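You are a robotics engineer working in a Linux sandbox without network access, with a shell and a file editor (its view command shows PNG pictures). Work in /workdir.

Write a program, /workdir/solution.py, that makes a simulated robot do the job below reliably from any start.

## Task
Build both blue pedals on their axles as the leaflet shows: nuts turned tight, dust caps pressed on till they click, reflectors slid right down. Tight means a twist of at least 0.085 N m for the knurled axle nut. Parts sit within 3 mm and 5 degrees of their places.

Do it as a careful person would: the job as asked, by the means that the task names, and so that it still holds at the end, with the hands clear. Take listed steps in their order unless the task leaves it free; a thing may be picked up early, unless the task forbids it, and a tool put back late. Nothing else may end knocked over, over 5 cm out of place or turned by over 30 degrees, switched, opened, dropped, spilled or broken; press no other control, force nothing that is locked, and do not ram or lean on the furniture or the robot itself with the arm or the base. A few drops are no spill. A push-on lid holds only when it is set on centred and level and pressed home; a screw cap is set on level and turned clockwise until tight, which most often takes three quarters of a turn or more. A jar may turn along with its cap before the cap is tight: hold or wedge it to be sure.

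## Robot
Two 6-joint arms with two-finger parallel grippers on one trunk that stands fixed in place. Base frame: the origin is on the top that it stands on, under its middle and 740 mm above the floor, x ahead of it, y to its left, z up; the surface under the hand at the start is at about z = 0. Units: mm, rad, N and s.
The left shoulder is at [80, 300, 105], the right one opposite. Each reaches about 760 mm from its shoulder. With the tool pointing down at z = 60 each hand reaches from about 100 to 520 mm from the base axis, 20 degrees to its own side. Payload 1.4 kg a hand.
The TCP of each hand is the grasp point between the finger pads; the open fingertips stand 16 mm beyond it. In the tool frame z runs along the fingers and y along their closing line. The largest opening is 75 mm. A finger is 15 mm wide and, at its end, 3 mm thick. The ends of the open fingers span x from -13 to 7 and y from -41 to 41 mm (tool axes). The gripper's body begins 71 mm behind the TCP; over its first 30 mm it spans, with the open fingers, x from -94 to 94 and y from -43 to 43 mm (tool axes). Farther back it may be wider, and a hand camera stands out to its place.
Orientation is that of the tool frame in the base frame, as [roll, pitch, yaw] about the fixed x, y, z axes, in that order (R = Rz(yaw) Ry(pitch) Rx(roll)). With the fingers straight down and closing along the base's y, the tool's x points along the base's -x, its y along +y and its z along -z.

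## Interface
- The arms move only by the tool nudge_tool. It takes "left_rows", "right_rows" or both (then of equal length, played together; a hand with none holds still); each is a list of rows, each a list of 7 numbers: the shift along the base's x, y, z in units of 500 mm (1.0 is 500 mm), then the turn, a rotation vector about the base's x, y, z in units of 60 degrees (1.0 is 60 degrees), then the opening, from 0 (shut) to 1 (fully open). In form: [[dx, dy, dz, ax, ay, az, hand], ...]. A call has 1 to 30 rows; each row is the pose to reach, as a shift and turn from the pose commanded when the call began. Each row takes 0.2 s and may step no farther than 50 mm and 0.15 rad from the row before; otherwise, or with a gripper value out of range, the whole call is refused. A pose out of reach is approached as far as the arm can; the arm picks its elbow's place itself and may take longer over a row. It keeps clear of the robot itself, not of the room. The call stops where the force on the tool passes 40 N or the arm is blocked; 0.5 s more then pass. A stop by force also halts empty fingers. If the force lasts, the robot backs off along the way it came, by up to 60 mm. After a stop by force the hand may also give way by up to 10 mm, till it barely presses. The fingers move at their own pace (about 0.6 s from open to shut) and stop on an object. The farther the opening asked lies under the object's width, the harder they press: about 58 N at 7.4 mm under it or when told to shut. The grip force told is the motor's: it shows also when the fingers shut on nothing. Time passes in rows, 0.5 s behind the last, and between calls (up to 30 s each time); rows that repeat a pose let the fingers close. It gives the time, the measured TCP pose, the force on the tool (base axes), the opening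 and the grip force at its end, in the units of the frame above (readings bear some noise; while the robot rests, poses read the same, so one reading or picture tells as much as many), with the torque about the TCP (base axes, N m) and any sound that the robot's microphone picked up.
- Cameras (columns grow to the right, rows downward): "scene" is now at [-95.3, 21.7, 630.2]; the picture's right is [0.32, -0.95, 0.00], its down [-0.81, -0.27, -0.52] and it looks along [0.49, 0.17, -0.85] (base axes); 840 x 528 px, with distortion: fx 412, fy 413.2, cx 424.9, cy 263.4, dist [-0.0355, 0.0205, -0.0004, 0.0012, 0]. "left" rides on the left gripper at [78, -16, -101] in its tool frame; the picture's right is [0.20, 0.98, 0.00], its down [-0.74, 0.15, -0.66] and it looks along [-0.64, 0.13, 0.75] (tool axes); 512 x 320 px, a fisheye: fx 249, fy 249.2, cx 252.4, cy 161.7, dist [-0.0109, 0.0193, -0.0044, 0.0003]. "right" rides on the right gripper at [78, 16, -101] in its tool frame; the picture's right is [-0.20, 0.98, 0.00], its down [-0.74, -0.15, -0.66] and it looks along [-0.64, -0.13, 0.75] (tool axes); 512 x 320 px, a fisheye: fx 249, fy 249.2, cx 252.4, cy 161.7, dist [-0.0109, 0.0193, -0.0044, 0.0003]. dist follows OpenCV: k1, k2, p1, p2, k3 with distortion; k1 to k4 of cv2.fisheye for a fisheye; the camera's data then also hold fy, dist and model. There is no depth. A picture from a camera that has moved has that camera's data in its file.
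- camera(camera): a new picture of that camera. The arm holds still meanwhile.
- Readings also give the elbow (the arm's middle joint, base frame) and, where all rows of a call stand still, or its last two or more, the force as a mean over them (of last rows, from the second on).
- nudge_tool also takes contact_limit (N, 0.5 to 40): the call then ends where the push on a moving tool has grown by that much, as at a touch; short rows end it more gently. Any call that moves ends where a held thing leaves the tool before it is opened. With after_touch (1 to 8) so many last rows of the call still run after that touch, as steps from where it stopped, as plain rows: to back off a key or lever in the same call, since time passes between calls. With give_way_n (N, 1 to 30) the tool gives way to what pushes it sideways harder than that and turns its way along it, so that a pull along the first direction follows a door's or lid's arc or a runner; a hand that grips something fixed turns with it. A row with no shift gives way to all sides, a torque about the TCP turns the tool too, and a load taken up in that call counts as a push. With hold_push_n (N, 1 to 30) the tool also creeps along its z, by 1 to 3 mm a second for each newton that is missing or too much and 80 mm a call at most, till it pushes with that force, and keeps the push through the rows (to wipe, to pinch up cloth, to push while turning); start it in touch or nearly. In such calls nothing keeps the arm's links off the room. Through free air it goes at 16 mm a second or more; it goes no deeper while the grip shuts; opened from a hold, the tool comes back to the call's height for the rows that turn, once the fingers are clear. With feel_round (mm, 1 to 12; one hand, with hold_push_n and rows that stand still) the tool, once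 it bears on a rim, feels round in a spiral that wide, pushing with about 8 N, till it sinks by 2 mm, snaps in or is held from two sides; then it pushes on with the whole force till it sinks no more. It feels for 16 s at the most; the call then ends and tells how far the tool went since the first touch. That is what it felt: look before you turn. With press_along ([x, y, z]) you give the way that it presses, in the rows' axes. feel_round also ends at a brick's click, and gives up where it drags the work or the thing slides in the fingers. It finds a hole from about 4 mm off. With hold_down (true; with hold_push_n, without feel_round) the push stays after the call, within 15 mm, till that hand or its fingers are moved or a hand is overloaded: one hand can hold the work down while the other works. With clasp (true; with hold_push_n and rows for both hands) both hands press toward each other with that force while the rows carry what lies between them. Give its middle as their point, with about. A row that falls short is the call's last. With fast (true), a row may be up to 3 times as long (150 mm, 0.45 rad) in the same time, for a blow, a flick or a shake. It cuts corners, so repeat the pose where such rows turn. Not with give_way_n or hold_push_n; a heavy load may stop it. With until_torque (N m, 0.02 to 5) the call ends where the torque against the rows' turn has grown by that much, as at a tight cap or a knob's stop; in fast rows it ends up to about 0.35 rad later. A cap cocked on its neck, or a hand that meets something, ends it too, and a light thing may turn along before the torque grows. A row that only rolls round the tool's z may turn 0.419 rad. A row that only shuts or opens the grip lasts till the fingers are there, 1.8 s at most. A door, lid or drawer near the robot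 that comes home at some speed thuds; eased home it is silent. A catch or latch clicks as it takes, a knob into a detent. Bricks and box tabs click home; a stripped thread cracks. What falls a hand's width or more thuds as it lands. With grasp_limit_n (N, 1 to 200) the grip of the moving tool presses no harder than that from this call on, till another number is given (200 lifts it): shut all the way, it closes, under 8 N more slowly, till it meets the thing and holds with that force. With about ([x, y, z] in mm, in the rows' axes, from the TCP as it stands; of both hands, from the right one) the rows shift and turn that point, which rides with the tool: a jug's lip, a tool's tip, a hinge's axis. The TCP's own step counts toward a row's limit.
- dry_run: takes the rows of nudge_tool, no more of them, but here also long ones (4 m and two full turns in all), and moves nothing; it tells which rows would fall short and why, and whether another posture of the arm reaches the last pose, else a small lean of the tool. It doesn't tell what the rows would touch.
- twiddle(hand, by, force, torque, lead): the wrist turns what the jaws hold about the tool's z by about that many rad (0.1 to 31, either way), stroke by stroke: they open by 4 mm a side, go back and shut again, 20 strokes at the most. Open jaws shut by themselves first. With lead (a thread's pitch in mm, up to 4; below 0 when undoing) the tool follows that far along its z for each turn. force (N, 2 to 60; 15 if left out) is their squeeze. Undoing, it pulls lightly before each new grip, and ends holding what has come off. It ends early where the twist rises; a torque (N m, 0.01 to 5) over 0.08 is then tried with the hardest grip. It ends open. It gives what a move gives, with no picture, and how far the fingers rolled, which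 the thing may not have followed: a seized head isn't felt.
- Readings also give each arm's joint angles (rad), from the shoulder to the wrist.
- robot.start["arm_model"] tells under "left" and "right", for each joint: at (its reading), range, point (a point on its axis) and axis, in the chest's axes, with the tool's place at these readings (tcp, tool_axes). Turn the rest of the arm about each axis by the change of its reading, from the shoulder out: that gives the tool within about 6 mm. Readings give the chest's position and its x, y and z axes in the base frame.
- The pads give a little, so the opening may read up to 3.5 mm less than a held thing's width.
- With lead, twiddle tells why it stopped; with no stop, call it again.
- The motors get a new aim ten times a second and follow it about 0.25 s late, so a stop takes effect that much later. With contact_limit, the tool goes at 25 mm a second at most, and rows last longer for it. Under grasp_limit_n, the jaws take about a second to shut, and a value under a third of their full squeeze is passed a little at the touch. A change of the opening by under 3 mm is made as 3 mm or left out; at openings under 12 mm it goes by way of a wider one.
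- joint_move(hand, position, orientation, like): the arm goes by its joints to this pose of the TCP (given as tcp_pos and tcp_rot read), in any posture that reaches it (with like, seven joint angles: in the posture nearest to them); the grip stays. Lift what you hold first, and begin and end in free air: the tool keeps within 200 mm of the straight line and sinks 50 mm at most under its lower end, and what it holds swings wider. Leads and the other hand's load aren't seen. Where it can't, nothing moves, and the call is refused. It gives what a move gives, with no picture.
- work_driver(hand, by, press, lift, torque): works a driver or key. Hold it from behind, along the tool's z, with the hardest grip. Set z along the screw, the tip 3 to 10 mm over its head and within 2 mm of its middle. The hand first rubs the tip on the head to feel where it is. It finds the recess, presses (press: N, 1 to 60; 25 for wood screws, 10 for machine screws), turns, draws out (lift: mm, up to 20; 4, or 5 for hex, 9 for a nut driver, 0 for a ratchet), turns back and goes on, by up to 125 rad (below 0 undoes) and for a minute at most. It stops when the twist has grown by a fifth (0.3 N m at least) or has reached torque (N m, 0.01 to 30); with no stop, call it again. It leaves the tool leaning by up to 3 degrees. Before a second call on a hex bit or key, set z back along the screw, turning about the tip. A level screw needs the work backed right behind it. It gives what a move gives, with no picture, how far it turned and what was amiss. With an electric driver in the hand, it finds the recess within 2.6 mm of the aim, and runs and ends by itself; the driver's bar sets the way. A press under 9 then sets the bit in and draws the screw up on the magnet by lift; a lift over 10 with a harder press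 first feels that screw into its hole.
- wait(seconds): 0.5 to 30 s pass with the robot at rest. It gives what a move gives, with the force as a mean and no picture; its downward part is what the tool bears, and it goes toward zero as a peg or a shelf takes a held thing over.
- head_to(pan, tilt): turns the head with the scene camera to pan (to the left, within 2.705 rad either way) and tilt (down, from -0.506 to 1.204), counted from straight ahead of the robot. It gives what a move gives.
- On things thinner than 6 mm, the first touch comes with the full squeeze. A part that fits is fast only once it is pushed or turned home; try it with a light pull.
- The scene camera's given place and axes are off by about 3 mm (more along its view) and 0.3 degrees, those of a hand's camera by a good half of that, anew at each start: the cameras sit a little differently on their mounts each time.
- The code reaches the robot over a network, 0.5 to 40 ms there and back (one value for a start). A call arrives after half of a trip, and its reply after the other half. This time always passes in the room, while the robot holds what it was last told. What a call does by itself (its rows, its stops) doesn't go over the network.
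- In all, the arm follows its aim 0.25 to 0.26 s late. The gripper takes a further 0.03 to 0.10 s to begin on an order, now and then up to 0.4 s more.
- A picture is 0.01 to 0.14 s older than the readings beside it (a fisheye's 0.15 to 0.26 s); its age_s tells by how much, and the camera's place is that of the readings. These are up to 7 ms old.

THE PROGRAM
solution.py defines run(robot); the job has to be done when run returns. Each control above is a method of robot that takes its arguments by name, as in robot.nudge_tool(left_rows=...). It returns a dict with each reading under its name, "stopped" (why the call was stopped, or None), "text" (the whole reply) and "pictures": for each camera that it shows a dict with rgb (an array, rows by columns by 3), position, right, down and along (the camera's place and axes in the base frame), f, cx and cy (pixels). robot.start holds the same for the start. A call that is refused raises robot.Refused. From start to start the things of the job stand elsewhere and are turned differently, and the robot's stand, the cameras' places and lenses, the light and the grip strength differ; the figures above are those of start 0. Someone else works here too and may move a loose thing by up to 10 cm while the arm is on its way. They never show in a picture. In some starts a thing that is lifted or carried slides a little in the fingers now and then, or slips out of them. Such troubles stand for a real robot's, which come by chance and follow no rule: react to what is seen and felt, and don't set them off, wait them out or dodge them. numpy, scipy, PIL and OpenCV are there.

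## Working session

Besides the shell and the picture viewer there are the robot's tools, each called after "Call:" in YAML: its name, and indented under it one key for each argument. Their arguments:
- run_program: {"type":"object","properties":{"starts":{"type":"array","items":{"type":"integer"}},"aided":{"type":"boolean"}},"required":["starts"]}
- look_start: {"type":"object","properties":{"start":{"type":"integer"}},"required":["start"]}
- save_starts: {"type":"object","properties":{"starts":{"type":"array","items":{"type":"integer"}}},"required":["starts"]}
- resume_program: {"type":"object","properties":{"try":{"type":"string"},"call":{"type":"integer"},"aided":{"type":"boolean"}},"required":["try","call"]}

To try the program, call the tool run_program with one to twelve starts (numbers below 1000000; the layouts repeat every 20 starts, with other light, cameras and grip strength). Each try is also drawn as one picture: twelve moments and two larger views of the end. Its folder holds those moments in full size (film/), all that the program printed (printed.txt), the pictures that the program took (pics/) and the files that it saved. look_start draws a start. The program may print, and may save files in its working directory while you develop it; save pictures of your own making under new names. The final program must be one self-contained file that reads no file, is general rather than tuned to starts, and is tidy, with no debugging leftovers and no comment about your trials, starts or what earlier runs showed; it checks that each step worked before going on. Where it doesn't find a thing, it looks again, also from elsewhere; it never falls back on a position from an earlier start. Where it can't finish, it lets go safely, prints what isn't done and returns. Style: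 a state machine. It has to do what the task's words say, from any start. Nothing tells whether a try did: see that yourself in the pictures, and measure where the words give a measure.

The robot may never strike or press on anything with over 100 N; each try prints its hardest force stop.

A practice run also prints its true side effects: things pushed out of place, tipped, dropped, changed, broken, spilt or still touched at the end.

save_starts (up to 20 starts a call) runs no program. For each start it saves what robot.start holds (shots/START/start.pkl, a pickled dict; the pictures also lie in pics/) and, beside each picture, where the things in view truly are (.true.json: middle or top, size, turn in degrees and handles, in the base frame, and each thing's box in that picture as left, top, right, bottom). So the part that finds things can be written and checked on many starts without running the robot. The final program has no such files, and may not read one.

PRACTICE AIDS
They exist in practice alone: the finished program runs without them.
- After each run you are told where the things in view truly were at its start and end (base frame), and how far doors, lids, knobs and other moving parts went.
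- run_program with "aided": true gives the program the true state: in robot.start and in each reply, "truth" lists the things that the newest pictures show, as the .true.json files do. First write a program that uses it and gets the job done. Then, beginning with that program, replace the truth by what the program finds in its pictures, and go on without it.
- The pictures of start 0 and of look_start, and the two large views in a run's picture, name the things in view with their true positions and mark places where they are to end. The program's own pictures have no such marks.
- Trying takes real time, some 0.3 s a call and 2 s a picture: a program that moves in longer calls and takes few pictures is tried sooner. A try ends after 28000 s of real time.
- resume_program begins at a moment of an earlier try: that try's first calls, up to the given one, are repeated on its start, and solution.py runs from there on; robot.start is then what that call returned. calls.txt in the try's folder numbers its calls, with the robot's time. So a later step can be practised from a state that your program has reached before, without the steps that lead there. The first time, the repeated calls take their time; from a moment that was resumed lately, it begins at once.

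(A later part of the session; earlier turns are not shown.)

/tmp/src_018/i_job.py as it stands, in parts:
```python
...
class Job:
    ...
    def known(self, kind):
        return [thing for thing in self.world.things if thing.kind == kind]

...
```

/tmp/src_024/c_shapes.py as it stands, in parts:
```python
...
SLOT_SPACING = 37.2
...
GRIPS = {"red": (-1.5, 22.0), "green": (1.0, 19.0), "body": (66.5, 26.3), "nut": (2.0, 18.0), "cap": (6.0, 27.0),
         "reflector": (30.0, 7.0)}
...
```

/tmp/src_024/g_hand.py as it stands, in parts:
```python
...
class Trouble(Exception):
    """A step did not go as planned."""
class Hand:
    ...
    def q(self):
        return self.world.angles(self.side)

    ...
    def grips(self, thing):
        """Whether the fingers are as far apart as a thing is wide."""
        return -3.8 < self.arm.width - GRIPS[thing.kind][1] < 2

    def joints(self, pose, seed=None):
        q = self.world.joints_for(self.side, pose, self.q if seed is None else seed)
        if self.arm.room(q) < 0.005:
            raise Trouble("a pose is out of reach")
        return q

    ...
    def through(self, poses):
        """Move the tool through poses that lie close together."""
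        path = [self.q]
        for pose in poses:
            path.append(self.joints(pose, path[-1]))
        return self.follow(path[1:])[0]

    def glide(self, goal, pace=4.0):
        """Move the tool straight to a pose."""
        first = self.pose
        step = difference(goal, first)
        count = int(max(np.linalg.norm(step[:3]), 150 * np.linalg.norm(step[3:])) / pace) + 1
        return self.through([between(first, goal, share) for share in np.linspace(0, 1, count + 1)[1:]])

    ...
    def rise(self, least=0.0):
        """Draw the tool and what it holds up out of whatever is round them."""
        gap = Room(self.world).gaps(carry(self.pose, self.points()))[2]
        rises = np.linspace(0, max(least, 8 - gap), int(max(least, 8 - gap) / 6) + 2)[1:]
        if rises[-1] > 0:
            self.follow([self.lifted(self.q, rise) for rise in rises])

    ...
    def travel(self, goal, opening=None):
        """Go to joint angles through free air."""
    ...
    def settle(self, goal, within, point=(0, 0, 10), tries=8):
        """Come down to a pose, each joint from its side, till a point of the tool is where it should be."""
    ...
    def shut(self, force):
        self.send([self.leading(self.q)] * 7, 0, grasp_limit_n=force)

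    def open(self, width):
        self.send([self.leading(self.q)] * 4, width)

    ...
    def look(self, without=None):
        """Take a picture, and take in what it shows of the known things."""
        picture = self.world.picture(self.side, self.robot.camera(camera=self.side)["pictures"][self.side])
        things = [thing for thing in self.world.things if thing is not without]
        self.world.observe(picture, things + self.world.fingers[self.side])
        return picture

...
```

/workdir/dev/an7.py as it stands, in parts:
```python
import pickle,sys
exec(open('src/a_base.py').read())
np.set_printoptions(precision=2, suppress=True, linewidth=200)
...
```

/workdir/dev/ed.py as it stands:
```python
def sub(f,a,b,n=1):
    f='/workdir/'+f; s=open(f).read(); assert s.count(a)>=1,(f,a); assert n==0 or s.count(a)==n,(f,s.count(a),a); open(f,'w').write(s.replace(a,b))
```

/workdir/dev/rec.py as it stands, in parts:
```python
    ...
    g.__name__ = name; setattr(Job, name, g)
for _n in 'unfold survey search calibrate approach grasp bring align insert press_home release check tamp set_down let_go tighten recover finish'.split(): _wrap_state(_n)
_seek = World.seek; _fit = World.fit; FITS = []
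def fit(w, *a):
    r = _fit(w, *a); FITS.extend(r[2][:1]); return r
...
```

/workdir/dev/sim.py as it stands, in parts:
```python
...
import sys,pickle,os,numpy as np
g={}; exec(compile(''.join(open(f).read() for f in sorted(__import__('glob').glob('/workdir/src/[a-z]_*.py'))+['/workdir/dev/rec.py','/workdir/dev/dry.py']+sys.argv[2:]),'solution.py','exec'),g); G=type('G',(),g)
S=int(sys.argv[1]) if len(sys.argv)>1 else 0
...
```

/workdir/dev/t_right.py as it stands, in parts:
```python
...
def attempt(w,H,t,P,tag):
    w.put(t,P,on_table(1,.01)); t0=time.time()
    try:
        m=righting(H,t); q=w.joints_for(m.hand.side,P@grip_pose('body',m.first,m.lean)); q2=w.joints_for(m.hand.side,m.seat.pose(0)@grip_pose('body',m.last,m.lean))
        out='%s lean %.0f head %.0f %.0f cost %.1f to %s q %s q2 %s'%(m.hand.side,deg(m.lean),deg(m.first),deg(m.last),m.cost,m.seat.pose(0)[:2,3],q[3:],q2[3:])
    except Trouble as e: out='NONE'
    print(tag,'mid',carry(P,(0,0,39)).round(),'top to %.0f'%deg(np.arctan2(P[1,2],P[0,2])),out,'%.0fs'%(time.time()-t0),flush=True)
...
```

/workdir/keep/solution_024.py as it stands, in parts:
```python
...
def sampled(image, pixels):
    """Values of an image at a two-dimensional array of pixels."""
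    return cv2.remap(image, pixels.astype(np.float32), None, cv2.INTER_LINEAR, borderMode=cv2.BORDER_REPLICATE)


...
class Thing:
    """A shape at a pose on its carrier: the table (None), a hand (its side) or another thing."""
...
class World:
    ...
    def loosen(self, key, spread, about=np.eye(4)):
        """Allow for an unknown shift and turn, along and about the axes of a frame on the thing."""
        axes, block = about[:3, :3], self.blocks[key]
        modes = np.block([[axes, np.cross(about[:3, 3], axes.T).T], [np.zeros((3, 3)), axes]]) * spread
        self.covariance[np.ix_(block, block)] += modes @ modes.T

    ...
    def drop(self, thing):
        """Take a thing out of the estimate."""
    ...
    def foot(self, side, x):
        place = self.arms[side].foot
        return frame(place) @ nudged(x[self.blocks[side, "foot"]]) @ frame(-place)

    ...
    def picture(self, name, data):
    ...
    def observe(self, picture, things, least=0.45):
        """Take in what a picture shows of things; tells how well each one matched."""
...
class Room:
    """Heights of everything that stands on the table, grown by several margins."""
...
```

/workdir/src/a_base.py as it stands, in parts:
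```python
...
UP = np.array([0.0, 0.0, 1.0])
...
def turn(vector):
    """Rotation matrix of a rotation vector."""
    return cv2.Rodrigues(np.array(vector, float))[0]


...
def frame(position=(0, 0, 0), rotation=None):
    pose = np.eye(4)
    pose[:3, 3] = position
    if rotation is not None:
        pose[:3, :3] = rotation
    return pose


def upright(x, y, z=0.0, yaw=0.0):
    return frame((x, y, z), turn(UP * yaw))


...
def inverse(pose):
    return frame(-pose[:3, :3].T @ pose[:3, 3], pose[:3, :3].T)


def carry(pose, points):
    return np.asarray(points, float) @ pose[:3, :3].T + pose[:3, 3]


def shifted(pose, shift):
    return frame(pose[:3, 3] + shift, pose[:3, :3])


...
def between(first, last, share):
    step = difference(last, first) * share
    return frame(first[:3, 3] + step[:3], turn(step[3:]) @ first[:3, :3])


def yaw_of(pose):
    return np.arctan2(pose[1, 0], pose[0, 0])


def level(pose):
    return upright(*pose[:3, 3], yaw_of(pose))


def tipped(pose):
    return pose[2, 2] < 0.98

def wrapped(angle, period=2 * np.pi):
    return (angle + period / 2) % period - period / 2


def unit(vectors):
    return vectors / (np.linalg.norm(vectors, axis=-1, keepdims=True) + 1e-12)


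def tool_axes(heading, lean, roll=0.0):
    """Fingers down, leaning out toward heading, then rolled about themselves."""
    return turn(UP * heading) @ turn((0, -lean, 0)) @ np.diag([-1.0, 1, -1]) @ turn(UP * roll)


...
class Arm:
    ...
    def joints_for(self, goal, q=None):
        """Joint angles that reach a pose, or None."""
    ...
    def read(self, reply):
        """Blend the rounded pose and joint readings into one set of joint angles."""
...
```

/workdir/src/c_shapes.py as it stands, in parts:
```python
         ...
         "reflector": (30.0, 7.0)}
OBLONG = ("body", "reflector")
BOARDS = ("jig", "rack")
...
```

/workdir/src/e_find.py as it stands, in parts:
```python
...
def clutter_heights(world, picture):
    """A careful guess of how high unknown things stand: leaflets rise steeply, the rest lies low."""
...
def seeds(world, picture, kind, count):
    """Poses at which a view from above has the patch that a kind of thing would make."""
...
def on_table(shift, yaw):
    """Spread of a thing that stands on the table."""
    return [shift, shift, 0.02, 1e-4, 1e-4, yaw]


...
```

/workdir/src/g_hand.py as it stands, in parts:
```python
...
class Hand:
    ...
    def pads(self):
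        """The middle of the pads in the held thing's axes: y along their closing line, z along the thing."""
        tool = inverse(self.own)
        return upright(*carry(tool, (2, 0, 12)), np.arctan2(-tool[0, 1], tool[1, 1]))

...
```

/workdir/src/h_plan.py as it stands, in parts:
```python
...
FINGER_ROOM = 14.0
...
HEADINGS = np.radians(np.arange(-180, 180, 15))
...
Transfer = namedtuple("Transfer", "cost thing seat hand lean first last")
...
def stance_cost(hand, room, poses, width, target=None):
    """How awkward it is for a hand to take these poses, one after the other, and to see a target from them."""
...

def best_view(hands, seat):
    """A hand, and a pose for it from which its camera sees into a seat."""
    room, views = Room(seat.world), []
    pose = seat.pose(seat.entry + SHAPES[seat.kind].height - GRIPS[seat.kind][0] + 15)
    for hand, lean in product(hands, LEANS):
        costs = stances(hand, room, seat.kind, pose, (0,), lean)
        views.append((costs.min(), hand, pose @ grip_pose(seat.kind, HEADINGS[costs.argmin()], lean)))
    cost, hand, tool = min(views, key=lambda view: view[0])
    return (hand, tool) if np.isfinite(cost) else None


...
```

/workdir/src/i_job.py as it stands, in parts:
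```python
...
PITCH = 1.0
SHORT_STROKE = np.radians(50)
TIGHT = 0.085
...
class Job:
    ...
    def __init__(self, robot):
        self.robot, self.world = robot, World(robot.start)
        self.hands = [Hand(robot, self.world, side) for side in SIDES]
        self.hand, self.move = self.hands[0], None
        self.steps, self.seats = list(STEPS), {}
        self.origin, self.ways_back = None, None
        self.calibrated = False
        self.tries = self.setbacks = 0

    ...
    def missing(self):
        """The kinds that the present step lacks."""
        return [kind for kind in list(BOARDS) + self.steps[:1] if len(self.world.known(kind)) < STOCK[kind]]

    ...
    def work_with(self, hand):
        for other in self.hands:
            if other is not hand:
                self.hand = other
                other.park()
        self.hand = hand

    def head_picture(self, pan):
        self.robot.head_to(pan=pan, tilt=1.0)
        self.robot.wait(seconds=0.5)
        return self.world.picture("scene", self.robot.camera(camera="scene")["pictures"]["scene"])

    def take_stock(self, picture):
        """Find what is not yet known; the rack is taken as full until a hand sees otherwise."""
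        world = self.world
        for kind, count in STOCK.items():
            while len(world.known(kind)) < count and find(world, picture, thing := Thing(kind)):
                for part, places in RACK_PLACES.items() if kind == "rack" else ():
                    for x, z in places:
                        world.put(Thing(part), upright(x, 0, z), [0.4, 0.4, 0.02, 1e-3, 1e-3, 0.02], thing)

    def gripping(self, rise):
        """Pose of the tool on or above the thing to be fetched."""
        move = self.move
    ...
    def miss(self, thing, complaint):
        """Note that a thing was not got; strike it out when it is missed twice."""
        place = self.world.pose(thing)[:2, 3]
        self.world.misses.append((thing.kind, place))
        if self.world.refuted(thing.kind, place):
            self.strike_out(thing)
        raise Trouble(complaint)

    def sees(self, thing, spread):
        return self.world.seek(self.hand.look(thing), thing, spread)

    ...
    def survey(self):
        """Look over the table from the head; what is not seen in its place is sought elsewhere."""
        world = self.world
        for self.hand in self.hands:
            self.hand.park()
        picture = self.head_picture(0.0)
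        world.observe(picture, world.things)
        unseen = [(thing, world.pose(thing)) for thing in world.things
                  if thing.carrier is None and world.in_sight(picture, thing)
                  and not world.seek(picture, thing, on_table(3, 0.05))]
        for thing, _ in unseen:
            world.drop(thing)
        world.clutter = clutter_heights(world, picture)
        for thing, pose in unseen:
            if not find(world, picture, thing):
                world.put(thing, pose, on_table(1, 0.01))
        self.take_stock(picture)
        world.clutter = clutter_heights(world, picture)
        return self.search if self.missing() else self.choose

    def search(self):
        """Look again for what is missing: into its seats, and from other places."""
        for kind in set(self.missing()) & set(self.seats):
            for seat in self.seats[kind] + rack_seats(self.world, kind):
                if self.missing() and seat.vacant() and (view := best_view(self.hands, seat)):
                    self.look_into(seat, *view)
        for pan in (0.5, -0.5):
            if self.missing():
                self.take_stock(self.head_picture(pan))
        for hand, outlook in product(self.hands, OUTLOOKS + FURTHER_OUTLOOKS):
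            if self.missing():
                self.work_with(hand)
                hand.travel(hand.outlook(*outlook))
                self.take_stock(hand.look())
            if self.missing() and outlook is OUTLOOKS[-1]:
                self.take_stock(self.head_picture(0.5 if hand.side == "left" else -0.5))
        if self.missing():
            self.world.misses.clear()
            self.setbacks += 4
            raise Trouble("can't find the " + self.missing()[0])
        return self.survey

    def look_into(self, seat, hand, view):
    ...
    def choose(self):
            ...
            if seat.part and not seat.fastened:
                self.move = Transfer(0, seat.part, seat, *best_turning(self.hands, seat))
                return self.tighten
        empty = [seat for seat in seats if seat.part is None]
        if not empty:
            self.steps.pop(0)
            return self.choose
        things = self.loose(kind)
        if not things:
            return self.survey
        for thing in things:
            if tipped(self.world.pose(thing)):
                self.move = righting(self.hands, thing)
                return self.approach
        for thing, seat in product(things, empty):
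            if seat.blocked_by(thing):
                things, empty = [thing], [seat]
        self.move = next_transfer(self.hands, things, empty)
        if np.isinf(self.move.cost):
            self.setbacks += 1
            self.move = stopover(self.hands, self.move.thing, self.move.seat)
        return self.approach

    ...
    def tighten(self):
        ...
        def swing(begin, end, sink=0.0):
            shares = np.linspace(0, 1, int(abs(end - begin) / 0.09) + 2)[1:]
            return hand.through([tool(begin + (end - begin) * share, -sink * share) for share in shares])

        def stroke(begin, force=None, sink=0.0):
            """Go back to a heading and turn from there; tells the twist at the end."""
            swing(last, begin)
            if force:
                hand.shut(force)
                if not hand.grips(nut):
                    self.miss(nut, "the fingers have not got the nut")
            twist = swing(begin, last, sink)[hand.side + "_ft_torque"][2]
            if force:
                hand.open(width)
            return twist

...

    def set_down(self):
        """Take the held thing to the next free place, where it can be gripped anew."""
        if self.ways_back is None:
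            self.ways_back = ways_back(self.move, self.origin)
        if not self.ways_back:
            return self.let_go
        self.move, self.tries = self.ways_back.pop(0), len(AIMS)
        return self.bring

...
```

```bash
cd /workdir; export OMP_NUM_THREADS=1 OPENBLAS_NUM_THREADS=1; cat keep/src_024/[a-z]_*.py | cmp - keep/solution_024.py && cp keep/src_024/*.py src/ && python3 - <<'E'
exec(open('dev/ed.py').read())
open('src/e_find.py','a').write('''

def find_tipped(world, picture, body):
    """The same for a pedal body that leans on something or lies flat."""
    shape, camera, best = body.shape, world.pose(picture), (0.55, None)
    taken = [carry(world.pose(other), shape.middle) for other in world.known("body")]
    inside = [(x, 0, z) for x in (-SLOT_SPACING, 0, SLOT_SPACING) for z in (10, 25, 40, 55)]

    def put(pose):
        world.loosen(world.put(body, pose, np.zeros(6)), [10, 10, 2, 0.2, 0.05, 0.25], inverse(pose) @ level(pose))
        return [body]

    for seed, yaw, tilt in product(seeds(world, picture, "body", 4), np.arange(8) * np.pi / 4, (0.52, 1.05, 1.57)):
        axes, sight = seed[:3, :3] @ turn(UP * yaw) @ turn((tilt, 0, 0)), carry(seed, shape.middle) - camera[:3, 3]
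        height = ((shape.middle - shape.corners) @ axes[2]).max()
        middle = camera[:3, 3] + sight * (height - camera[2, 3]) / sight[2]
        x, _, match, evidence = world.fit(picture, put(frame(middle, axes) @ frame(-shape.middle)))
        score, pose = match[0] * evidence[0] / (evidence[0] + 1), world.pose(body, x)
        pixels = picture.pixels(carry(inverse(camera) @ pose, inside))
        red, green, blue = np.median(sampled(picture.rgb, pixels[None])[0], axis=0)
        apart = all(np.linalg.norm(carry(pose, shape.middle) - place) > 22 for place in taken)
        if score > best[0] and blue > 1.2 * max(red, green) and apart:
            best = score, pose
    world.drop(body)
    if best[1] is not None:
        world.observe(picture, put(best[1]), 0.0)
    return best[1] is not None
''')
sub('src/h_plan.py','''def level(pose):
    return upright(*pose[:3, 3], yaw_of(pose))


''','')
sub('src/a_base.py','''def wrapped(angle''','''def level(pose):
    return upright(*pose[:3, 3], yaw_of(pose))


def wrapped(angle''')
f='src/h_plan.py'
sub(f,'''def best_view(''','''def righting_way(pose, heading, lean):
    """Three poses of the tool that come down on a tipped body's collar, and three that lead it over its foot."""
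    first = pose @ frame(UP * 76, tool_axes(heading, lean))
    above = unit(UP - first[:3, 1] * first[2, 1])
    last = frame((*carry(pose, UP * 8)[:2], 74), turn(np.cross(above, UP)) @ first[:3, :3])
    halfway = shifted(between(first, last, 0.5), UP * (2 + 0.3 * np.linalg.norm((last - first)[:2, 3])))
    way = [shifted(first, above * 42), shifted(first, above * 22), first, halfway, shifted(last, UP * 6), last]
    return [pads @ frame(-PADS) for pads in way]


def best_righting(hands, body):
    """The easiest grip by which a tipped body can be stood up."""
    world, options = hands[0].world, []
    room, pose = Room(world, [body]), world.pose(body)
    for hand, heading, lean in product(hands, HEADINGS, np.radians(np.arange(-84, 135, 6))):
        way = righting_way(pose, heading, lean)
        _, askew, down = -way[0][2, :3]
        if down > 0.65 and abs(askew) < 0.6:
            cost = stance_cost(hand, room, way, GRIPS["body"][1] + FINGER_ROOM, carry(pose, UP * body.shape.height))
            if np.isfinite(cost):
                options.append(Transfer(cost + 2 * abs(askew) - 3 * down, body, None, hand, lean, heading, heading))
    if not options:
        raise Trouble("no hand can stand the body up")
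    return min(options, key=lambda move: move.cost)


def best_view(''')
sub('src/c_shapes.py','''OBLONG = (''','''PADS = np.array([2.0, 0.0, 12.0])
OBLONG = (''')
sub('src/g_hand.py','carry(tool, (2, 0, 12))','carry(tool, PADS)')
f='src/i_job.py'
sub(f,'''        self.origin, self.ways_back = None, None
''','''        self.overview, self.origin, self.ways_back = None, None, None
''')
sub(f,'''                        world.put(Thing(part), upright(x, 0, z), [0.4, 0.4, 0.02, 1e-3, 1e-3, 0.02], thing)
''','''                        world.put(Thing(part), upright(x, 0, z), [0.4, 0.4, 0.02, 1e-3, 1e-3, 0.02], thing)
        if "body" in self.missing():
            find_tipped(world, picture, Thing("body"))
''')
sub(f,'''        picture = self.head_picture(0.0)
''','''        picture = self.overview = self.head_picture(0.0)
''')
sub(f,'''            raise Trouble("can't find the " + self.missing()[0])
''','''            raise Trouble("can't find the " + self.missing()[0])
        self.world.clutter = clutter_heights(self.world, self.overview)
''')
sub(f,'''        if not things:
            return self.survey
''','''        if not things:
            return self.survey
        for thing in things:
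            if kind == "body" and self.world.pose(thing)[2, 2] < 0.985:
                self.move = best_righting(self.hands, thing)
                return self.stand_up
''')
sub(f,'''    def set_down(self):''','''    def stand_up(self):
        """Raise a tipped body by its collar, in so light a grip that it swings upright."""
        _, body, _, hand, lean, heading, _ = self.move
        world, width = self.world, GRIPS["body"][1] + FINGER_ROOM

        def tool(stage):
            return righting_way(world.pose(body), heading, lean)[stage]

        self.work_with(hand)
        hand.travel(hand.joints(tool(0), world.joints_for(hand.side, tool(0))), width)
        if not self.sees(body, [4, 4, 4, 0.07, 0.05, 0.05]):
            self.miss(body, "the body is not where it was")
        hand.settle(tool(1), 0.7)
        hand.look()
        hand.glide(tool(2))
        hand.shut(5)
        if not hand.grips(body):
            raise Trouble("the fingers have not got the body")
        for stage in (3, 4, 5):
            hand.glide(tool(stage), 3)
        world.put(body, upright(*carry(hand.pose, PADS)[:2], 0, yaw_of(world.pose(body))), on_table(3, 0.1))
        hand.open(width)
        hand.rise(30)
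        self.setbacks += 1
        return self.survey

    def set_down(self):''')
sub(f,'''            """Go back to a heading and turn from there; tells the twist at the end."""''','''            """Go back to a heading and turn from there; tells the greater twist at two places of the knurl."""''')
sub(f,'''            twist = swing(begin, last, sink)[hand.side + "_ft_torque"][2]
''','''            twist = max(swing(begin, last + HALF_KNURL, sink), swing(last + HALF_KNURL, last))
''')
sub(f,'''            return hand.through([tool(begin + (end - begin) * share, -sink * share) for share in shares])
''','''            reply = hand.through([tool(begin + (end - begin) * share, -sink * share) for share in shares])
            return reply[hand.side + "_ft_torque"][2]
''')
sub(f,'''SHORT_STROKE = np.radians(50)''','''SHORT_STROKE, HALF_KNURL = np.radians([50, 15])''')
sub('dev/rec.py','tamp set_down','tamp stand_up set_down')
s=open('dev/t_right.py').read()
a=s.index("        m=righting"); b=s.index("    except Trouble")
s=s[:a]+'''        m=best_righting(H,t); W=righting_way(P,m.first,m.lean); q=w.joints_for(m.hand.side,W[2]); q2=w.joints_for(m.hand.side,W[5])
        out='%s lean %.0f head %.0f cost %.1f zrow %s q %s q2 %s'%(m.hand.side,deg(m.lean),deg(m.first),m.cost,W[0][2,:3],q[3:],q2[3:])
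'''+s[b:]
open('dev/t_right.py','w').write(s)
E
(timeout 550 python3 dev/t_right.py "[4,0,1,2,3]" > /tmp/a.txt 2>&1 &  timeout 550 python3 dev/t_right.py "range(5,10)" > /tmp/b.txt 2>&1; wait); cat /tmp/a.txt /tmp/b.txt
```

```text
204 mid [429. 161.  39.] top to 168 left lean -36 head -75 cost -1.9 zrow [-0.05 -0.17 -0.98] q [1.15 1.42 0.27] q2 [1.37 1.58 0.32] 3s
4 mid [ 316. -189.   14.] top to 9 right lean 90 head -90 cost -2.7 zrow [ 0.  0. -1.] q [1.   1.57 0.2 ] q2 [1.17 1.57 0.25] 2s
4 mid [ 289. -193.   14.] top to -12 right lean 90 head -90 cost -2.6 zrow [ 0.  0. -1.] q [0.95 1.57 0.49] q2 [1.17 1.57 0.62] 2s
4 mid [495. 153.  14.] top to 7 NONE 2s
4 mid [473. 121.  14.] top to -160 left lean -72 head 75 cost -0.1 zrow [-0.3   0.26 -0.92] q [1.21 1.97 0.87] q2 [1.2  1.78 0.71] 1s
0 mid [ 227. -220.   14.] top to -97 right lean -84 head -90 cost -1.8 zrow [-0.1  -0.   -0.99] q [ 0.94  1.48 -1.03] q2 [ 1.13  1.49 -0.76] 2s
0 mid [ 217. -213.   14.] top to -104 right lean -84 head -90 cost -2.2 zrow [-0.1  -0.   -0.99] q [ 0.94  1.49 -0.85] q2 [ 1.12  1.5  -0.61] 2s
0 mid [188. 256.  14.] top to 34 left lean 78 head -90 cost -2.1 zrow [ 0.21  0.   -0.98] q [1.04 1.47 0.48] q2 [1.34 1.44 0.67] 2s
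0 mid [126. 151.  14.] top to -132 left lean 96 head 90 cost -1.8 zrow [-0.1  -0.   -0.99] q [ 0.9   1.48 -0.83] q2 [ 1.25  1.47 -1.15] 1s
1 mid [ 456. -124.   14.] top to -37 right lean 120 head 90 cost -1.6 zrow [-0.5  -0.   -0.87] q [0.82 2.03 1.03] q2 [1.08 2.06 1.2 ] 2s
1 mid [ 414. -126.   14.] top to -100 right lean -84 head -90 cost -2.2 zrow [-0.1  -0.   -0.99] q [ 0.99  1.48 -0.95] q2 [ 1.3   1.49 -0.82] 2s
1 mid [149. 114.  14.] top to 167 left lean -84 head -90 cost -2.2 zrow [-0.1  -0.   -0.99] q [0.91 1.65 0.96] q2 [1.11 1.63 0.72] 2s
1 mid [175.  83.  14.] top to -12 left lean 96 head -90 cost -2.2 zrow [-0.1   0.   -0.99] q [0.86 1.63 0.71] q2 [1.13 1.64 0.89] 2s
2 mid [ 144. -115.   14.] top to -165 right lean -84 head -90 cost -2.2 zrow [-0.1  -0.   -0.99] q [0.91 1.65 0.93] q2 [1.11 1.63 0.7 ] 2s
2 mid [419.  49.  14.] top to -4 NONE 2s
2 mid [386. 138.  14.] top to 149 left lean -78 head -90 cost -2.6 zrow [-0.21 -0.   -0.98] q [ 0.76  1.55 -0.08] q2 [ 1.07  1.55 -0.07] 2s
3 mid [ 387. -260.   14.] top to -85 right lean 72 head 90 cost -1.7 zrow [ 0.31 -0.   -0.95] q [1.03 1.28 1.19] q2 [1.16 1.26 1.39] 2s
3 mid [ 400. -172.   14.] top to -119 right lean -84 head -90 cost -2.4 zrow [-0.1  -0.   -0.99] q [ 0.92  1.5  -0.71] q2 [ 1.23  1.51 -0.6 ] 2s
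3 mid [408. 262.  14.] top to 69 left lean 84 head -90 cost -2.0 zrow [ 0.1   0.   -0.99] q [1.08 1.48 1.05] q2 [1.24 1.47 1.21] 2s
3 mid [445. 225.  14.] top to 18 left lean 132 head -105 cost 0.1 zrow [-0.65 -0.26 -0.72] q [-0.01  1.69  0.51] q2 [0.45 2.01 0.55] 2s
5 mid [ 453. -138.   14.] top to 41 right lean 120 head -90 cost -2.2 zrow [-0.5   0.   -0.87] q [ 0.49  1.4  -0.29] q2 [ 0.65  1.37 -0.35] 2s
5 mid [ 382. -151.   14.] top to -154 right lean -84 head -90 cost -2.6 zrow [-0.1  -0.   -0.99] q [ 0.88  1.56 -0.02] q2 [ 1.21  1.57 -0.01] 2s
5 mid [473. 120.  14.] top to 124 left lean -66 head -90 cost -2.0 zrow [-0.41 -0.   -0.91] q [ 0.67  1.32 -0.61] q2 [ 0.98  1.35 -0.52] 2s
5 mid [471.  93.  14.] top to -77 left lean 108 head -90 cost -1.9 zrow [-0.31  0.   -0.95] q [ 1.03  1.34 -0.8 ] q2 [ 1.17  1.31 -0.92] 2s
6 mid [ 447. -205.   14.] top to -126 right lean -84 head -90 cost -2.4 zrow [-0.1  -0.   -0.99] q [ 0.97  1.5  -0.71] q2 [ 1.32  1.51 -0.61] 2s
6 mid [ 483. -139.   14.] top to 9 right lean 132 head -90 cost -1.4 zrow [-0.67  0.   -0.74] q [0.15 1.72 0.18] q2 [0.32 1.75 0.21] 2s
6 mid [459. 276.  14.] top to -63 left lean 120 head -90 cost -1.7 zrow [-0.5   0.   -0.87] q [ 0.74  1.12 -1.01] q2 [ 1.02  1.08 -1.19] 2s
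6 mid [370. 283.  14.] top to -178 left lean -84 head -90 cost -2.6 zrow [-0.1  -0.   -0.99] q [0.84 1.58 0.09] q2 [1.13 1.58 0.08] 2s
7 mid [162. -73.  14.] top to -35 right lean 66 head -90 cost -1.5 zrow [ 0.41  0.   -0.91] q [0.94 1.18 1.14] q2 [1.09 1.15 1.42] 2s
7 mid [138.  28.  14.] top to 90 right lean 96 head 90 cost -2.6 zrow [-0.1  -0.   -0.99] q [ 0.97  1.54 -0.19] q2 [ 1.1   1.54 -0.23] 2s
7 mid [262. 295.  14.] top to -102 left lean -84 head -90 cost -1.6 zrow [-0.1  -0.   -0.99] q [0.95 1.67 1.43] q2 [1.16 1.67 1.11] 2s
7 mid [336. 286.  14.] top to 52 left lean 84 head -90 cost -2.3 zrow [ 0.1   0.   -0.99] q [1.04 1.5  0.71] q2 [1.22 1.49 0.87] 2s
8 mid [398. 268.  14.] top to -98 left lean 102 head 90 cost -1.2 zrow [-0.21 -0.   -0.98] q [ 0.97  1.36 -1.48] q2 [ 1.25  1.36 -1.69] 2s
8 mid [423. 248.  14.] top to -109 left lean 108 head 90 cost -0.6 zrow [-0.31 -0.   -0.95] q [ 1.06  1.26 -1.69] q2 [ 1.37  1.27 -1.88] 1s
8 mid [493. -54.  14.] top to -46 NONE 2s
8 mid [517. -15.  14.] top to -38 NONE 2s
9 mid [ 449. -138.   14.] top to -62 left lean 132 head -90 cost -0.5 zrow [-0.67  0.   -0.74] q [ 0.52  1.39 -0.19] q2 [ 0.51  1.37 -0.22] 2s
9 mid [ 418. -167.   14.] top to -85 right lean -84 head 90 cost -1.7 zrow [-0.1   0.   -0.99] q [ 1.01  1.47 -1.33] q2 [ 1.26  1.47 -1.16] 2s
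9 mid [416. 228.  14.] top to -138 left lean -78 head -105 cost -0.1 zrow [-0.2   0.26 -0.94] q [1.19 1.88 1.06] q2 [1.13 1.73 0.85] 1s
9 mid [396. 286.  14.] top to 17 left lean 114 head -90 cost -2.4 zrow [-0.41  0.   -0.91] q [0.54 1.71 0.31] q2 [0.78 1.74 0.39] 2s
```

```bash
cd /workdir && ls && ls src dev keep && wc -l src/*.py && cat src/i_job.py
```

```text
dev
keep
pics
runs
shots
snaps
solution.py
src
start0
v
dev:
an1.py
an2.py
an3.py
an4.py
an5.py
an6.py
an7.py
at.py
ba.py
build.sh
crops.py
dims.json
dims_new.json
dry.py
dryall.sh
e1.py
e2.py
e3.py
e4.py
e5.py
e6.py
ed.py
exlib.py
exlib2.py
fake.py
fitdims.py
fitfing.py
fitted.pkl
gauge.py
geo.py
j1.py
j2.py
j3.py
j4.py
jdump.py
k1.py
k2.py
k3.py
k4.py
k5.py
kin.py
lags.py
lib.py
nn.sh
ortho.py
ov.py
plot.py
pnpbox.py
rec.py
replay.py
sfm.py
shapes0.py
sheet.py
sim.py
snap.py
snap2.py
st.py
stiff.py
t2.py
t_all.py
t_cal.py
t_dims.py
t_find.py
t_held.py
t_nut.py
t_plan.py
t_rep.py
t_right.py
t_tip.py
tri.py
x1.py
x2.py
x3.py
x4.py
x5.py
xa.py
xl.py
y1.py
y2.py
y3.py
y4.py
y5.py
z1.py
z2.py

keep:
solution_024.py
src_024

src:
a_base.py
b_picture.py
c_shapes.py
d_world.py
e_find.py
f_room.py
g_hand.py
h_plan.py
i_job.py
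  201 src/a_base.py
  181 src/b_picture.py
   82 src/c_shapes.py
  362 src/d_world.py
  134 src/e_find.py
   48 src/f_room.py
  277 src/g_hand.py
  228 src/h_plan.py
  498 src/i_job.py
 2011 total


# ---------------------------------------------------------------- the job

# In the leaflet's order; kind: heights of its foot where it meets its seat, is let go, and belongs
STEPS = {"red": (AXLE_TOP, 62, COLLAR), "body": (AXLE_TOP, 37, 37), "green": (AXLE_TOP, 114, 112.7),
         "nut": (AXLE_TOP, 125.8, 120), "cap": (131, 116.5, 115), "reflector": (101, 74, 49)}
STOCK = {"body": 2, "jig": 1, "rack": 1, "cap": 2, "nut": 2, "red": 2, "green": 2, "reflector": 4}
OUTLOOKS = ((-25, 290, 210, 15, -25), (-45, 340, 200, 15, 35), (-55, 300, 205, 12, -40))
FURTHER_OUTLOOKS = ((10, 280, 200, 15, 0), (0, 400, 190, 25, 0), (-35, 420, 190, 25, 0))
AIMS = (0.0, 0.0, 1.6, -1.6)
PITCH = 1.0
SHORT_STROKE, HALF_KNURL = np.radians([50, 15])
TIGHT = 0.085
PATIENCE = 24


class Job:
    """The state machine: each state is a method that returns the next one."""

    def __init__(self, robot):
        self.robot, self.world = robot, World(robot.start)
        self.hands = [Hand(robot, self.world, side) for side in SIDES]
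        self.hand, self.move = self.hands[0], None
        self.steps, self.seats = list(STEPS), {}
        self.overview, self.origin, self.ways_back = None, None, None
        self.calibrated = False
        self.tries = self.setbacks = 0

    def run(self):
        state = self.unfold
        while state and self.setbacks < PATIENCE + 8:
            try:
                state = state()
            except (Trouble, self.robot.Refused, np.linalg.LinAlgError) as trouble:
                print("%s: %s" % (state.__name__, trouble))
                self.setbacks += 1
                state = self.let_go if self.hand.held and self.setbacks > PATIENCE + 4 else self.recover
        print("Not done: " + ", ".join(self.steps) if self.steps else "Both pedals are built.")

    # ---- helpers

    def loose(self, kind):
        seated = [seat.part for seat in self.seats.get(kind, [])]
        return [thing for thing in self.world.known(kind) if thing not in seated]

    def missing(self):
        """The kinds that the present step lacks."""
        return [kind for kind in list(BOARDS) + self.steps[:1] if len(self.world.known(kind)) < STOCK[kind]]

    def seats_for(self, kind):
        if kind not in self.seats:
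            carriers, spacing = self.world.known("jig"), AXLE_SPACING
            if kind == "reflector":
                carriers, spacing = [seat.part for seat in self.seats["body"]], SLOT_SPACING
            self.seats[kind] = [Seat(self.world, kind, carrier, upright(x, 0), STEPS[kind])
                                for carrier in carriers for x in (-spacing, spacing)]
        return self.seats[kind]

    def work_with(self, hand):
        for other in self.hands:
            if other is not hand:
                self.hand = other
                other.park()
        self.hand = hand

    def head_picture(self, pan):
        self.robot.head_to(pan=pan, tilt=1.0)
        self.robot.wait(seconds=0.5)
        return self.world.picture("scene", self.robot.camera(camera="scene")["pictures"]["scene"])

    def take_stock(self, picture):
        """Find what is not yet known; the rack is taken as full until a hand sees otherwise."""
        world = self.world
        for kind, count in STOCK.items():
            while len(world.known(kind)) < count and find(world, picture, thing := Thing(kind)):
                for part, places in RACK_PLACES.items() if kind == "rack" else ():
                    for x, z in places:
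                        world.put(Thing(part), upright(x, 0, z), [0.4, 0.4, 0.02, 1e-3, 1e-3, 0.02], thing)
        if "body" in self.missing():
            find_tipped(world, picture, Thing("body"))

    def gripping(self, rise):
        """Pose of the tool on or above the thing to be fetched."""
        move = self.move
        return shifted(footing(self.world, move.thing) @ grip_pose(move.thing.kind, move.first, move.lean), UP * rise)

    def holding(self, height):
        """Pose of the tool that puts the held thing's foot at a height of its seat."""
        tool, seat = inverse(self.hand.own), self.move.seat
        spin = self.move.last + np.pi / 2 - np.arctan2(tool[1, 1], tool[0, 1])
        if seat.kind in OBLONG:
            spin = np.round(spin / np.pi) * np.pi
        aim = AIMS[self.tries % len(AIMS)] * (height > seat.entry - 8)
        return seat.pose(height) @ upright(*carry(upright(0, 0, 0, self.move.last), (aim, 0, 0)), spin) @ tool

    def height(self):
        return self.world.pose(self.move.thing)[2, 3]

    def strike_out(self, thing):
        self.world.drop(thing)
        for seat in self.seats.get(thing.kind, []):
            if seat.part is thing:
                seat.part = None

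    def miss(self, thing, complaint):
        """Note that a thing was not got; strike it out when it is missed twice."""
        place = self.world.pose(thing)[:2, 3]
        self.world.misses.append((thing.kind, place))
        if self.world.refuted(thing.kind, place):
            self.strike_out(thing)
        raise Trouble(complaint)

    def sees(self, thing, spread):
        return self.world.seek(self.hand.look(thing), thing, spread)

    def confirm(self, thing, spread):
        """See a thing in its seat, or strike it out."""
        if not self.sees(thing, spread):
            self.strike_out(thing)
            raise Trouble("the " + thing.kind + " is not seen in its seat")

    def assume(self, thing, seat, height):
        """Take a thing to sit in a seat at a height."""
        pose = seat.pose(height)
        yaw = wrapped(yaw_of(self.world.pose(thing)) - yaw_of(pose), np.pi) * (thing.carrier in SIDES)
        base = inverse(self.world.pose(seat.carrier)) @ pose @ upright(0, 0, 0, yaw)
        self.world.put(thing, base, seat.spread(0.3, 1.0, 0.005, 0.03), seat.carrier)

    # ---- getting to know the room

    def unfold(self):
        """Take both hands out of the head's view."""
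        for self.hand in self.hands:
            self.hand.get_in_step(self.hand.outlook(0, 330, 165, 12))
            self.hand.follow([self.hand.outlook(0, 290, 215, 18), self.hand.outlook(20, 270, 215, 18)])
        return self.survey

    def survey(self):
        """Look over the table from the head; what is not seen in its place is sought elsewhere."""
        world = self.world
        for self.hand in self.hands:
            self.hand.park()
        picture = self.overview = self.head_picture(0.0)
        world.observe(picture, world.things)
        unseen = [(thing, world.pose(thing)) for thing in world.things
                  if thing.carrier is None and world.in_sight(picture, thing)
                  and not world.seek(picture, thing, on_table(3, 0.05))]
        for thing, _ in unseen:
            world.drop(thing)
        world.clutter = clutter_heights(world, picture)
        for thing, pose in unseen:
            if not find(world, picture, thing):
                world.put(thing, pose, on_table(1, 0.01))
        self.take_stock(picture)
        world.clutter = clutter_heights(world, picture)
        return self.search if self.missing() else self.choose

    def search(self):
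        """Look again for what is missing: into its seats, and from other places."""
        for kind in set(self.missing()) & set(self.seats):
            for seat in self.seats[kind] + rack_seats(self.world, kind):
                if self.missing() and seat.vacant() and (view := best_view(self.hands, seat)):
                    self.look_into(seat, *view)
        for pan in (0.5, -0.5):
            if self.missing():
                self.take_stock(self.head_picture(pan))
        for hand, outlook in product(self.hands, OUTLOOKS + FURTHER_OUTLOOKS):
            if self.missing():
                self.work_with(hand)
                hand.travel(hand.outlook(*outlook))
                self.take_stock(hand.look())
            if self.missing() and outlook is OUTLOOKS[-1]:
                self.take_stock(self.head_picture(0.5 if hand.side == "left" else -0.5))
        if self.missing():
            self.world.misses.clear()
            self.setbacks += 4
            raise Trouble("can't find the " + self.missing()[0])
        self.world.clutter = clutter_heights(self.world, self.overview)
        return self.choose

    def look_into(self, seat, hand, view):
        self.work_with(hand)
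        hand.travel(hand.joints(view, self.world.joints_for(hand.side, view)), 50)
        picture, thing = hand.look(), Thing(seat.kind)
        for height in np.arange(seat.home, seat.entry + 5, 6):
            self.assume(thing, seat, height)
            if self.world.seek(picture, thing, seat.spread(0.7, 2.5, 0.03, 0.05), least=0.5) and seat.fits(thing):
                return
        self.world.drop(thing)

    def calibrate(self):
        """Learn each arm's errors from views of the known things."""
        for hand, outlook in product(self.hands, OUTLOOKS):
            self.work_with(hand)
            hand.travel(hand.outlook(*outlook))
            hand.look()
        self.calibrated = True
        return self.choose

    # ---- one part

    def choose(self):
        """Decide what the leaflet asks for next."""
        if not self.steps or self.setbacks >= PATIENCE:
            return self.finish
        if not self.calibrated:
            return self.calibrate
        kind = self.steps[0]
        seats = self.seats_for(kind)
        for seat in seats:
            if seat.part is None and (kind != "cap" or seat.fastened):
                seat.part = next((thing for thing in self.loose(kind) if seat.holds(thing)), None)
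            if seat.part and not seat.fastened:
                self.move = Transfer(0, seat.part, seat, *best_turning(self.hands, seat))
                return self.tighten
        empty = [seat for seat in seats if seat.part is None]
        if not empty:
            self.steps.pop(0)
            return self.choose
        things = self.loose(kind)
        if not things:
            return self.survey
        for thing in things:
            if kind == "body" and self.world.pose(thing)[2, 2] < 0.985:
                self.move = best_righting(self.hands, thing)
                return self.stand_up
        for thing, seat in product(things, empty):
            if seat.blocked_by(thing):
                things, empty = [thing], [seat]
        self.move = next_transfer(self.hands, things, empty)
        if np.isinf(self.move.cost):
            self.setbacks += 1
            self.move = stopover(self.hands, self.move.thing, self.move.seat)
        return self.approach

    def approach(self):
        """Bring the open fingers just above the thing."""
        hand, thing = self.move.hand, self.move.thing
        tips, width = GRIPS[thing.kind]
        self.work_with(hand)
        hand.travel(hand.joints(self.gripping(thing.shape.height - tips + 25),
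                                self.world.joints_for(hand.side, self.gripping(0))), width + FINGER_ROOM)
        if self.sees(thing, on_table(3, 0.1)):
            hand.settle(self.gripping(thing.shape.height - tips + 6), 0.7)
            if self.sees(thing, on_table(2, 0.05)):
                return self.grasp
        self.miss(thing, "the " + thing.kind + " is not where it was")

    def grasp(self):
        """Lower the fingers round the thing, shut them and lift it."""
        hand, thing = self.hand, self.move.thing
        for push in (0, 1, 4):
            hand.glide(self.gripping(-push))
            short = hand.pose[2, 3] - self.gripping(0)[2, 3]
            if short < 1.5 + push / 2:
                break
        else:
            self.miss(thing, "the fingers met something")
        if short < -2.5:
            hand.glide(self.gripping(-1))
        hand.shut(200)
        if not hand.grips(thing):
            self.miss(thing, "the fingers have not got the " + thing.kind)
        hand.take(thing)
        self.origin, self.ways_back, self.tries = self.world.pose(thing)[:2, 3], None, 0
        hand.rise(20)
        hand.watch()
        return self.bring

    def bring(self):
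        """Carry the thing to above its seat."""
        hand, seat = self.hand, self.move.seat
        hand.travel(hand.joints(self.holding(seat.entry + 15),
                                self.world.joints_for(hand.side, self.holding(seat.entry))))
        if seat.carrier in self.world.known("body"):
            self.world.loosen(seat.carrier, [0.1, 0.1, 0, 0, 0, 0.02])
        hand.watch()
        return self.align

    def align(self):
        """Hold the thing just over its seat, till the camera sees it in line."""
        hand, entry = self.hand, self.move.seat.entry
        for _ in range(4):
            foot = hand.own[:3, 3]
            hand.settle(self.holding(entry + 4), 0.4, foot)
            hand.watch()
            miss = self.world.pose(hand.held)[:3, 3] - (self.holding(entry + 4) @ hand.own)[:3, 3]
            if np.linalg.norm(miss[:2]) < 0.55:
                break
        return self.insert

    def insert(self):
        """Slide the thing down in stages, pushing a little harder where it catches."""
        hand, seat = self.hand, self.move.seat
        pressed = seat.kind in ("body", "nut", "cap") and seat.carrier is not None
        low = seat.low if pressed else seat.low + hand.overhang
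        first, hand.sounds = max(seat.entry - 7, low), []
        for height in np.linspace(first, low, int(np.ceil((first - low) / 22)) + 1):
            for push in (0, 6) if height == first else (0, 6, 16, 30):
                hand.glide(self.holding(height - push), 3)
                if self.height() < height + 3:
                    break
            else:
                if seat.carrier is not None:
                    raise Trouble("the " + seat.kind + " catches at a height of %.0f mm" % self.height())
        if push and not pressed:
            hand.relax()
        return self.press_home if pressed else self.release

    def press_home(self):
        """Press the thing onto its stop; a cap, till it clicks."""
        hand, seat = self.hand, self.move.seat
        for force in range(6, 43, 4) if seat.kind == "cap" else (4, 8):
            clicked = hand.heard_click
            hand.press(self.holding(self.height()), force)
            if clicked or np.linalg.norm(seat.place_of(hand.held)[:2]) > 3 + force / 8:
                break
        hand.relax()
        if seat.kind == "cap":
            seat.fastened = hand.heard_click
            if not seat.fastened:
                raise Trouble("the cap has not clicked")
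        else:
            hand.watch()
            if self.height() > seat.low + 1.3:
                raise Trouble("the " + seat.kind + " is not down")
        return self.release

    def release(self):
        """Open the fingers and draw them up."""
        hand, thing, seat = self.hand, self.move.thing, self.move.seat
        tips, width = GRIPS[thing.kind]
        rest = self.height() if self.height() > seat.low + 4 else seat.low if thing.kind == "nut" else seat.home
        rise = max(seat.entry + 13, rest + thing.shape.height + 20) - self.height() - tips
        self.assume(thing, seat, rest)
        hand.held = None
        hand.open(width + FINGER_ROOM)
        hand.rise(rise)
        self.tries = 0
        return self.check

    def check(self):
        """See where the thing has come to rest."""
        thing, seat = self.move.thing, self.move.seat
        self.confirm(thing, seat.spread(0.7, 2.5 + (seat.low - seat.home) / 4, 0.03, 0.05))
        if thing.kind == "reflector" and self.height() > seat.home + 1.5 and self.tries < 3:
            self.tries += 1
            return self.tamp
        return self.choose

    def tamp(self):
        """Slide a reflector right down with the shut fingertips."""
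        hand, (_, thing, seat, _, lean, _, heading) = self.hand, self.move
        tips, width = GRIPS[thing.kind]

        def tool(height):
            return seat.pose(height + thing.shape.height - tips) @ grip_pose(thing.kind, heading, lean)

        hand.open(0)
        hand.settle(tool(self.height() + 5), 0.7)
        for push in (5, 14, 26, 42)[:self.tries + 1]:
            hand.glide(tool(seat.home - push), 3)
        self.assume(thing, seat, seat.home)
        hand.rise(22)
        hand.open(width + FINGER_ROOM)
        return self.check

    # ---- the nut

    def tighten(self):
        """Run the nut down stroke by stroke, till it has twice withstood more than the asked twist."""
        _, nut, seat, hand, lean, first, last = self.move
        world, width, middle = self.world, GRIPS["nut"][1] + 10, min(first, last + SHORT_STROKE)

        def tool(heading, rise=0.0):
            return seat.pose(self.height() + rise) @ grip_pose("nut", heading, lean)

        def swing(begin, end, sink=0.0):
            shares = np.linspace(0, 1, int(abs(end - begin) / 0.09) + 2)[1:]
            reply = hand.through([tool(begin + (end - begin) * share, -sink * share) for share in shares])
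            return reply[hand.side + "_ft_torque"][2]

        def stroke(begin, force=None, sink=0.0):
            """Go back to a heading and turn from there; tells the greater twist at two places of the knurl."""
            swing(last, begin)
            if force:
                hand.shut(force)
                if not hand.grips(nut):
                    self.miss(nut, "the fingers have not got the nut")
            twist = max(swing(begin, last + HALF_KNURL, sink), swing(last + HALF_KNURL, last))
            if force:
                hand.open(width)
            return twist

        self.work_with(hand)
        hand.travel(hand.joints(tool(last, 22), world.joints_for(hand.side, tool(last))), width)
        self.confirm(nut, [0.3, 0.3, 2, 0, 0, 0])
        hand.settle(tool(last, 13), 0.7)
        hand.glide(tool(last))
        idle, start = np.mean([stroke(middle) for _ in range(3)]), self.height()
        turned, seen_at, firm, sink = 0.0, 0.0, 0, 0.0
        while turned < (start - seat.home) / PITCH + 4:
            if turned > seen_at + 0.6:
                world.loosen(nut, [0, 0, 0.4, 0, 0, 0])
                self.sees(nut, [0.3, 0.3, 2, 0, 0, 0])
                seen_at, sink = turned, 6.0 * (self.height() > max(start - PITCH / 2, seat.home + 2))
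            near = self.height() < seat.home + 1.2
            begin = middle if firm or self.height() < seat.home + 0.2 else first
            force = np.clip(40 + 10 * (turned - (start - seat.home) / PITCH), 40, 60) if near else 25
            firm = firm + 1 if stroke(begin, force, sink) - idle > TIGHT + 0.02 else 0
            if firm >= 2 and near:
                seat.fastened = True
                hand.rise(20)
                return self.choose
            turns = (begin - last) / (2 * np.pi)
            turned += turns
            if self.height() > seat.home + turns * PITCH and not firm:
                nut.base = shifted(nut.base, -UP * turns * PITCH)
        self.setbacks += 2
        raise Trouble("the nut does not get tight")

    # ---- when something goes wrong, and the end

    def recover(self):
        """Get the hand free; then try the seat again, or look where things are now."""
        hand = self.hand
        if hand.held and not hand.grips(hand.held):
            self.strike_out(hand.held)
            hand.held = None
        if not hand.held:
            hand.bumps.append(hand.pose)
            pinching = hand.arm.grip > 5 and hand.arm.width > 3
            hand.open(min(hand.arm.width + FINGER_ROOM, 75) if pinching else hand.arm.opening)
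        elif np.linalg.norm(self.move.seat.place_of(hand.held)[:2]) < 3 and not hand.comes_loose():
            return self.release
        hand.rise(10)
        for each in self.hands:
            if not each.arm.in_step:
                each.get_in_step(each.leading(each.lifted(each.q, 10)))
        if not hand.held:
            return self.survey if self.setbacks < PATIENCE else self.finish
        self.tries += 1
        return self.bring if self.tries < len(AIMS) and self.setbacks < PATIENCE else self.set_down

    def stand_up(self):
        """Raise a tipped body by its collar, in so light a grip that it swings upright."""
        _, body, _, hand, lean, heading, _ = self.move
        world, width = self.world, GRIPS["body"][1] + FINGER_ROOM

        def tool(stage):
            return righting_way(world.pose(body), heading, lean)[stage]

        self.work_with(hand)
        hand.travel(hand.joints(tool(0), world.joints_for(hand.side, tool(0))), width)
        if not self.sees(body, [4, 4, 4, 0.07, 0.05, 0.05]):
            self.miss(body, "the body is not where it was")
        hand.settle(tool(1), 0.7)
        hand.look()
        hand.glide(tool(2))
        hand.shut(5)
        if not hand.grips(body):
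            raise Trouble("the fingers have not got the body")
        for stage in (3, 4, 5):
            hand.glide(tool(stage), 3)
        world.put(body, upright(*carry(hand.pose, PADS)[:2], 0, yaw_of(world.pose(body))), on_table(3, 0.1))
        hand.open(width)
        hand.rise(30)
        self.setbacks += 1
        return self.survey

    def set_down(self):
        """Take the held thing to the next free place, where it can be gripped anew."""
        if self.ways_back is None:
            self.ways_back = ways_back(self.move, self.origin)
        if not self.ways_back:
            return self.let_go
        self.move, self.tries = self.ways_back.pop(0), len(AIMS)
        return self.bring

    def let_go(self):
        """Lower the held thing onto whatever is under it, for the fingers to open there."""
        hand = self.hand
        gap = Room(self.world).gaps(carry(hand.pose, hand.points()))[0]
        self.strike_out(hand.held)
        hand.held = None
        hand.glide(shifted(hand.pose, -UP * max(gap, 0)))
        return self.recover

    def finish(self):
        """Take both hands clear."""
        for self.hand in self.hands:
            self.hand.park()
        return None


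def run(robot):
    Job(robot).run()
```

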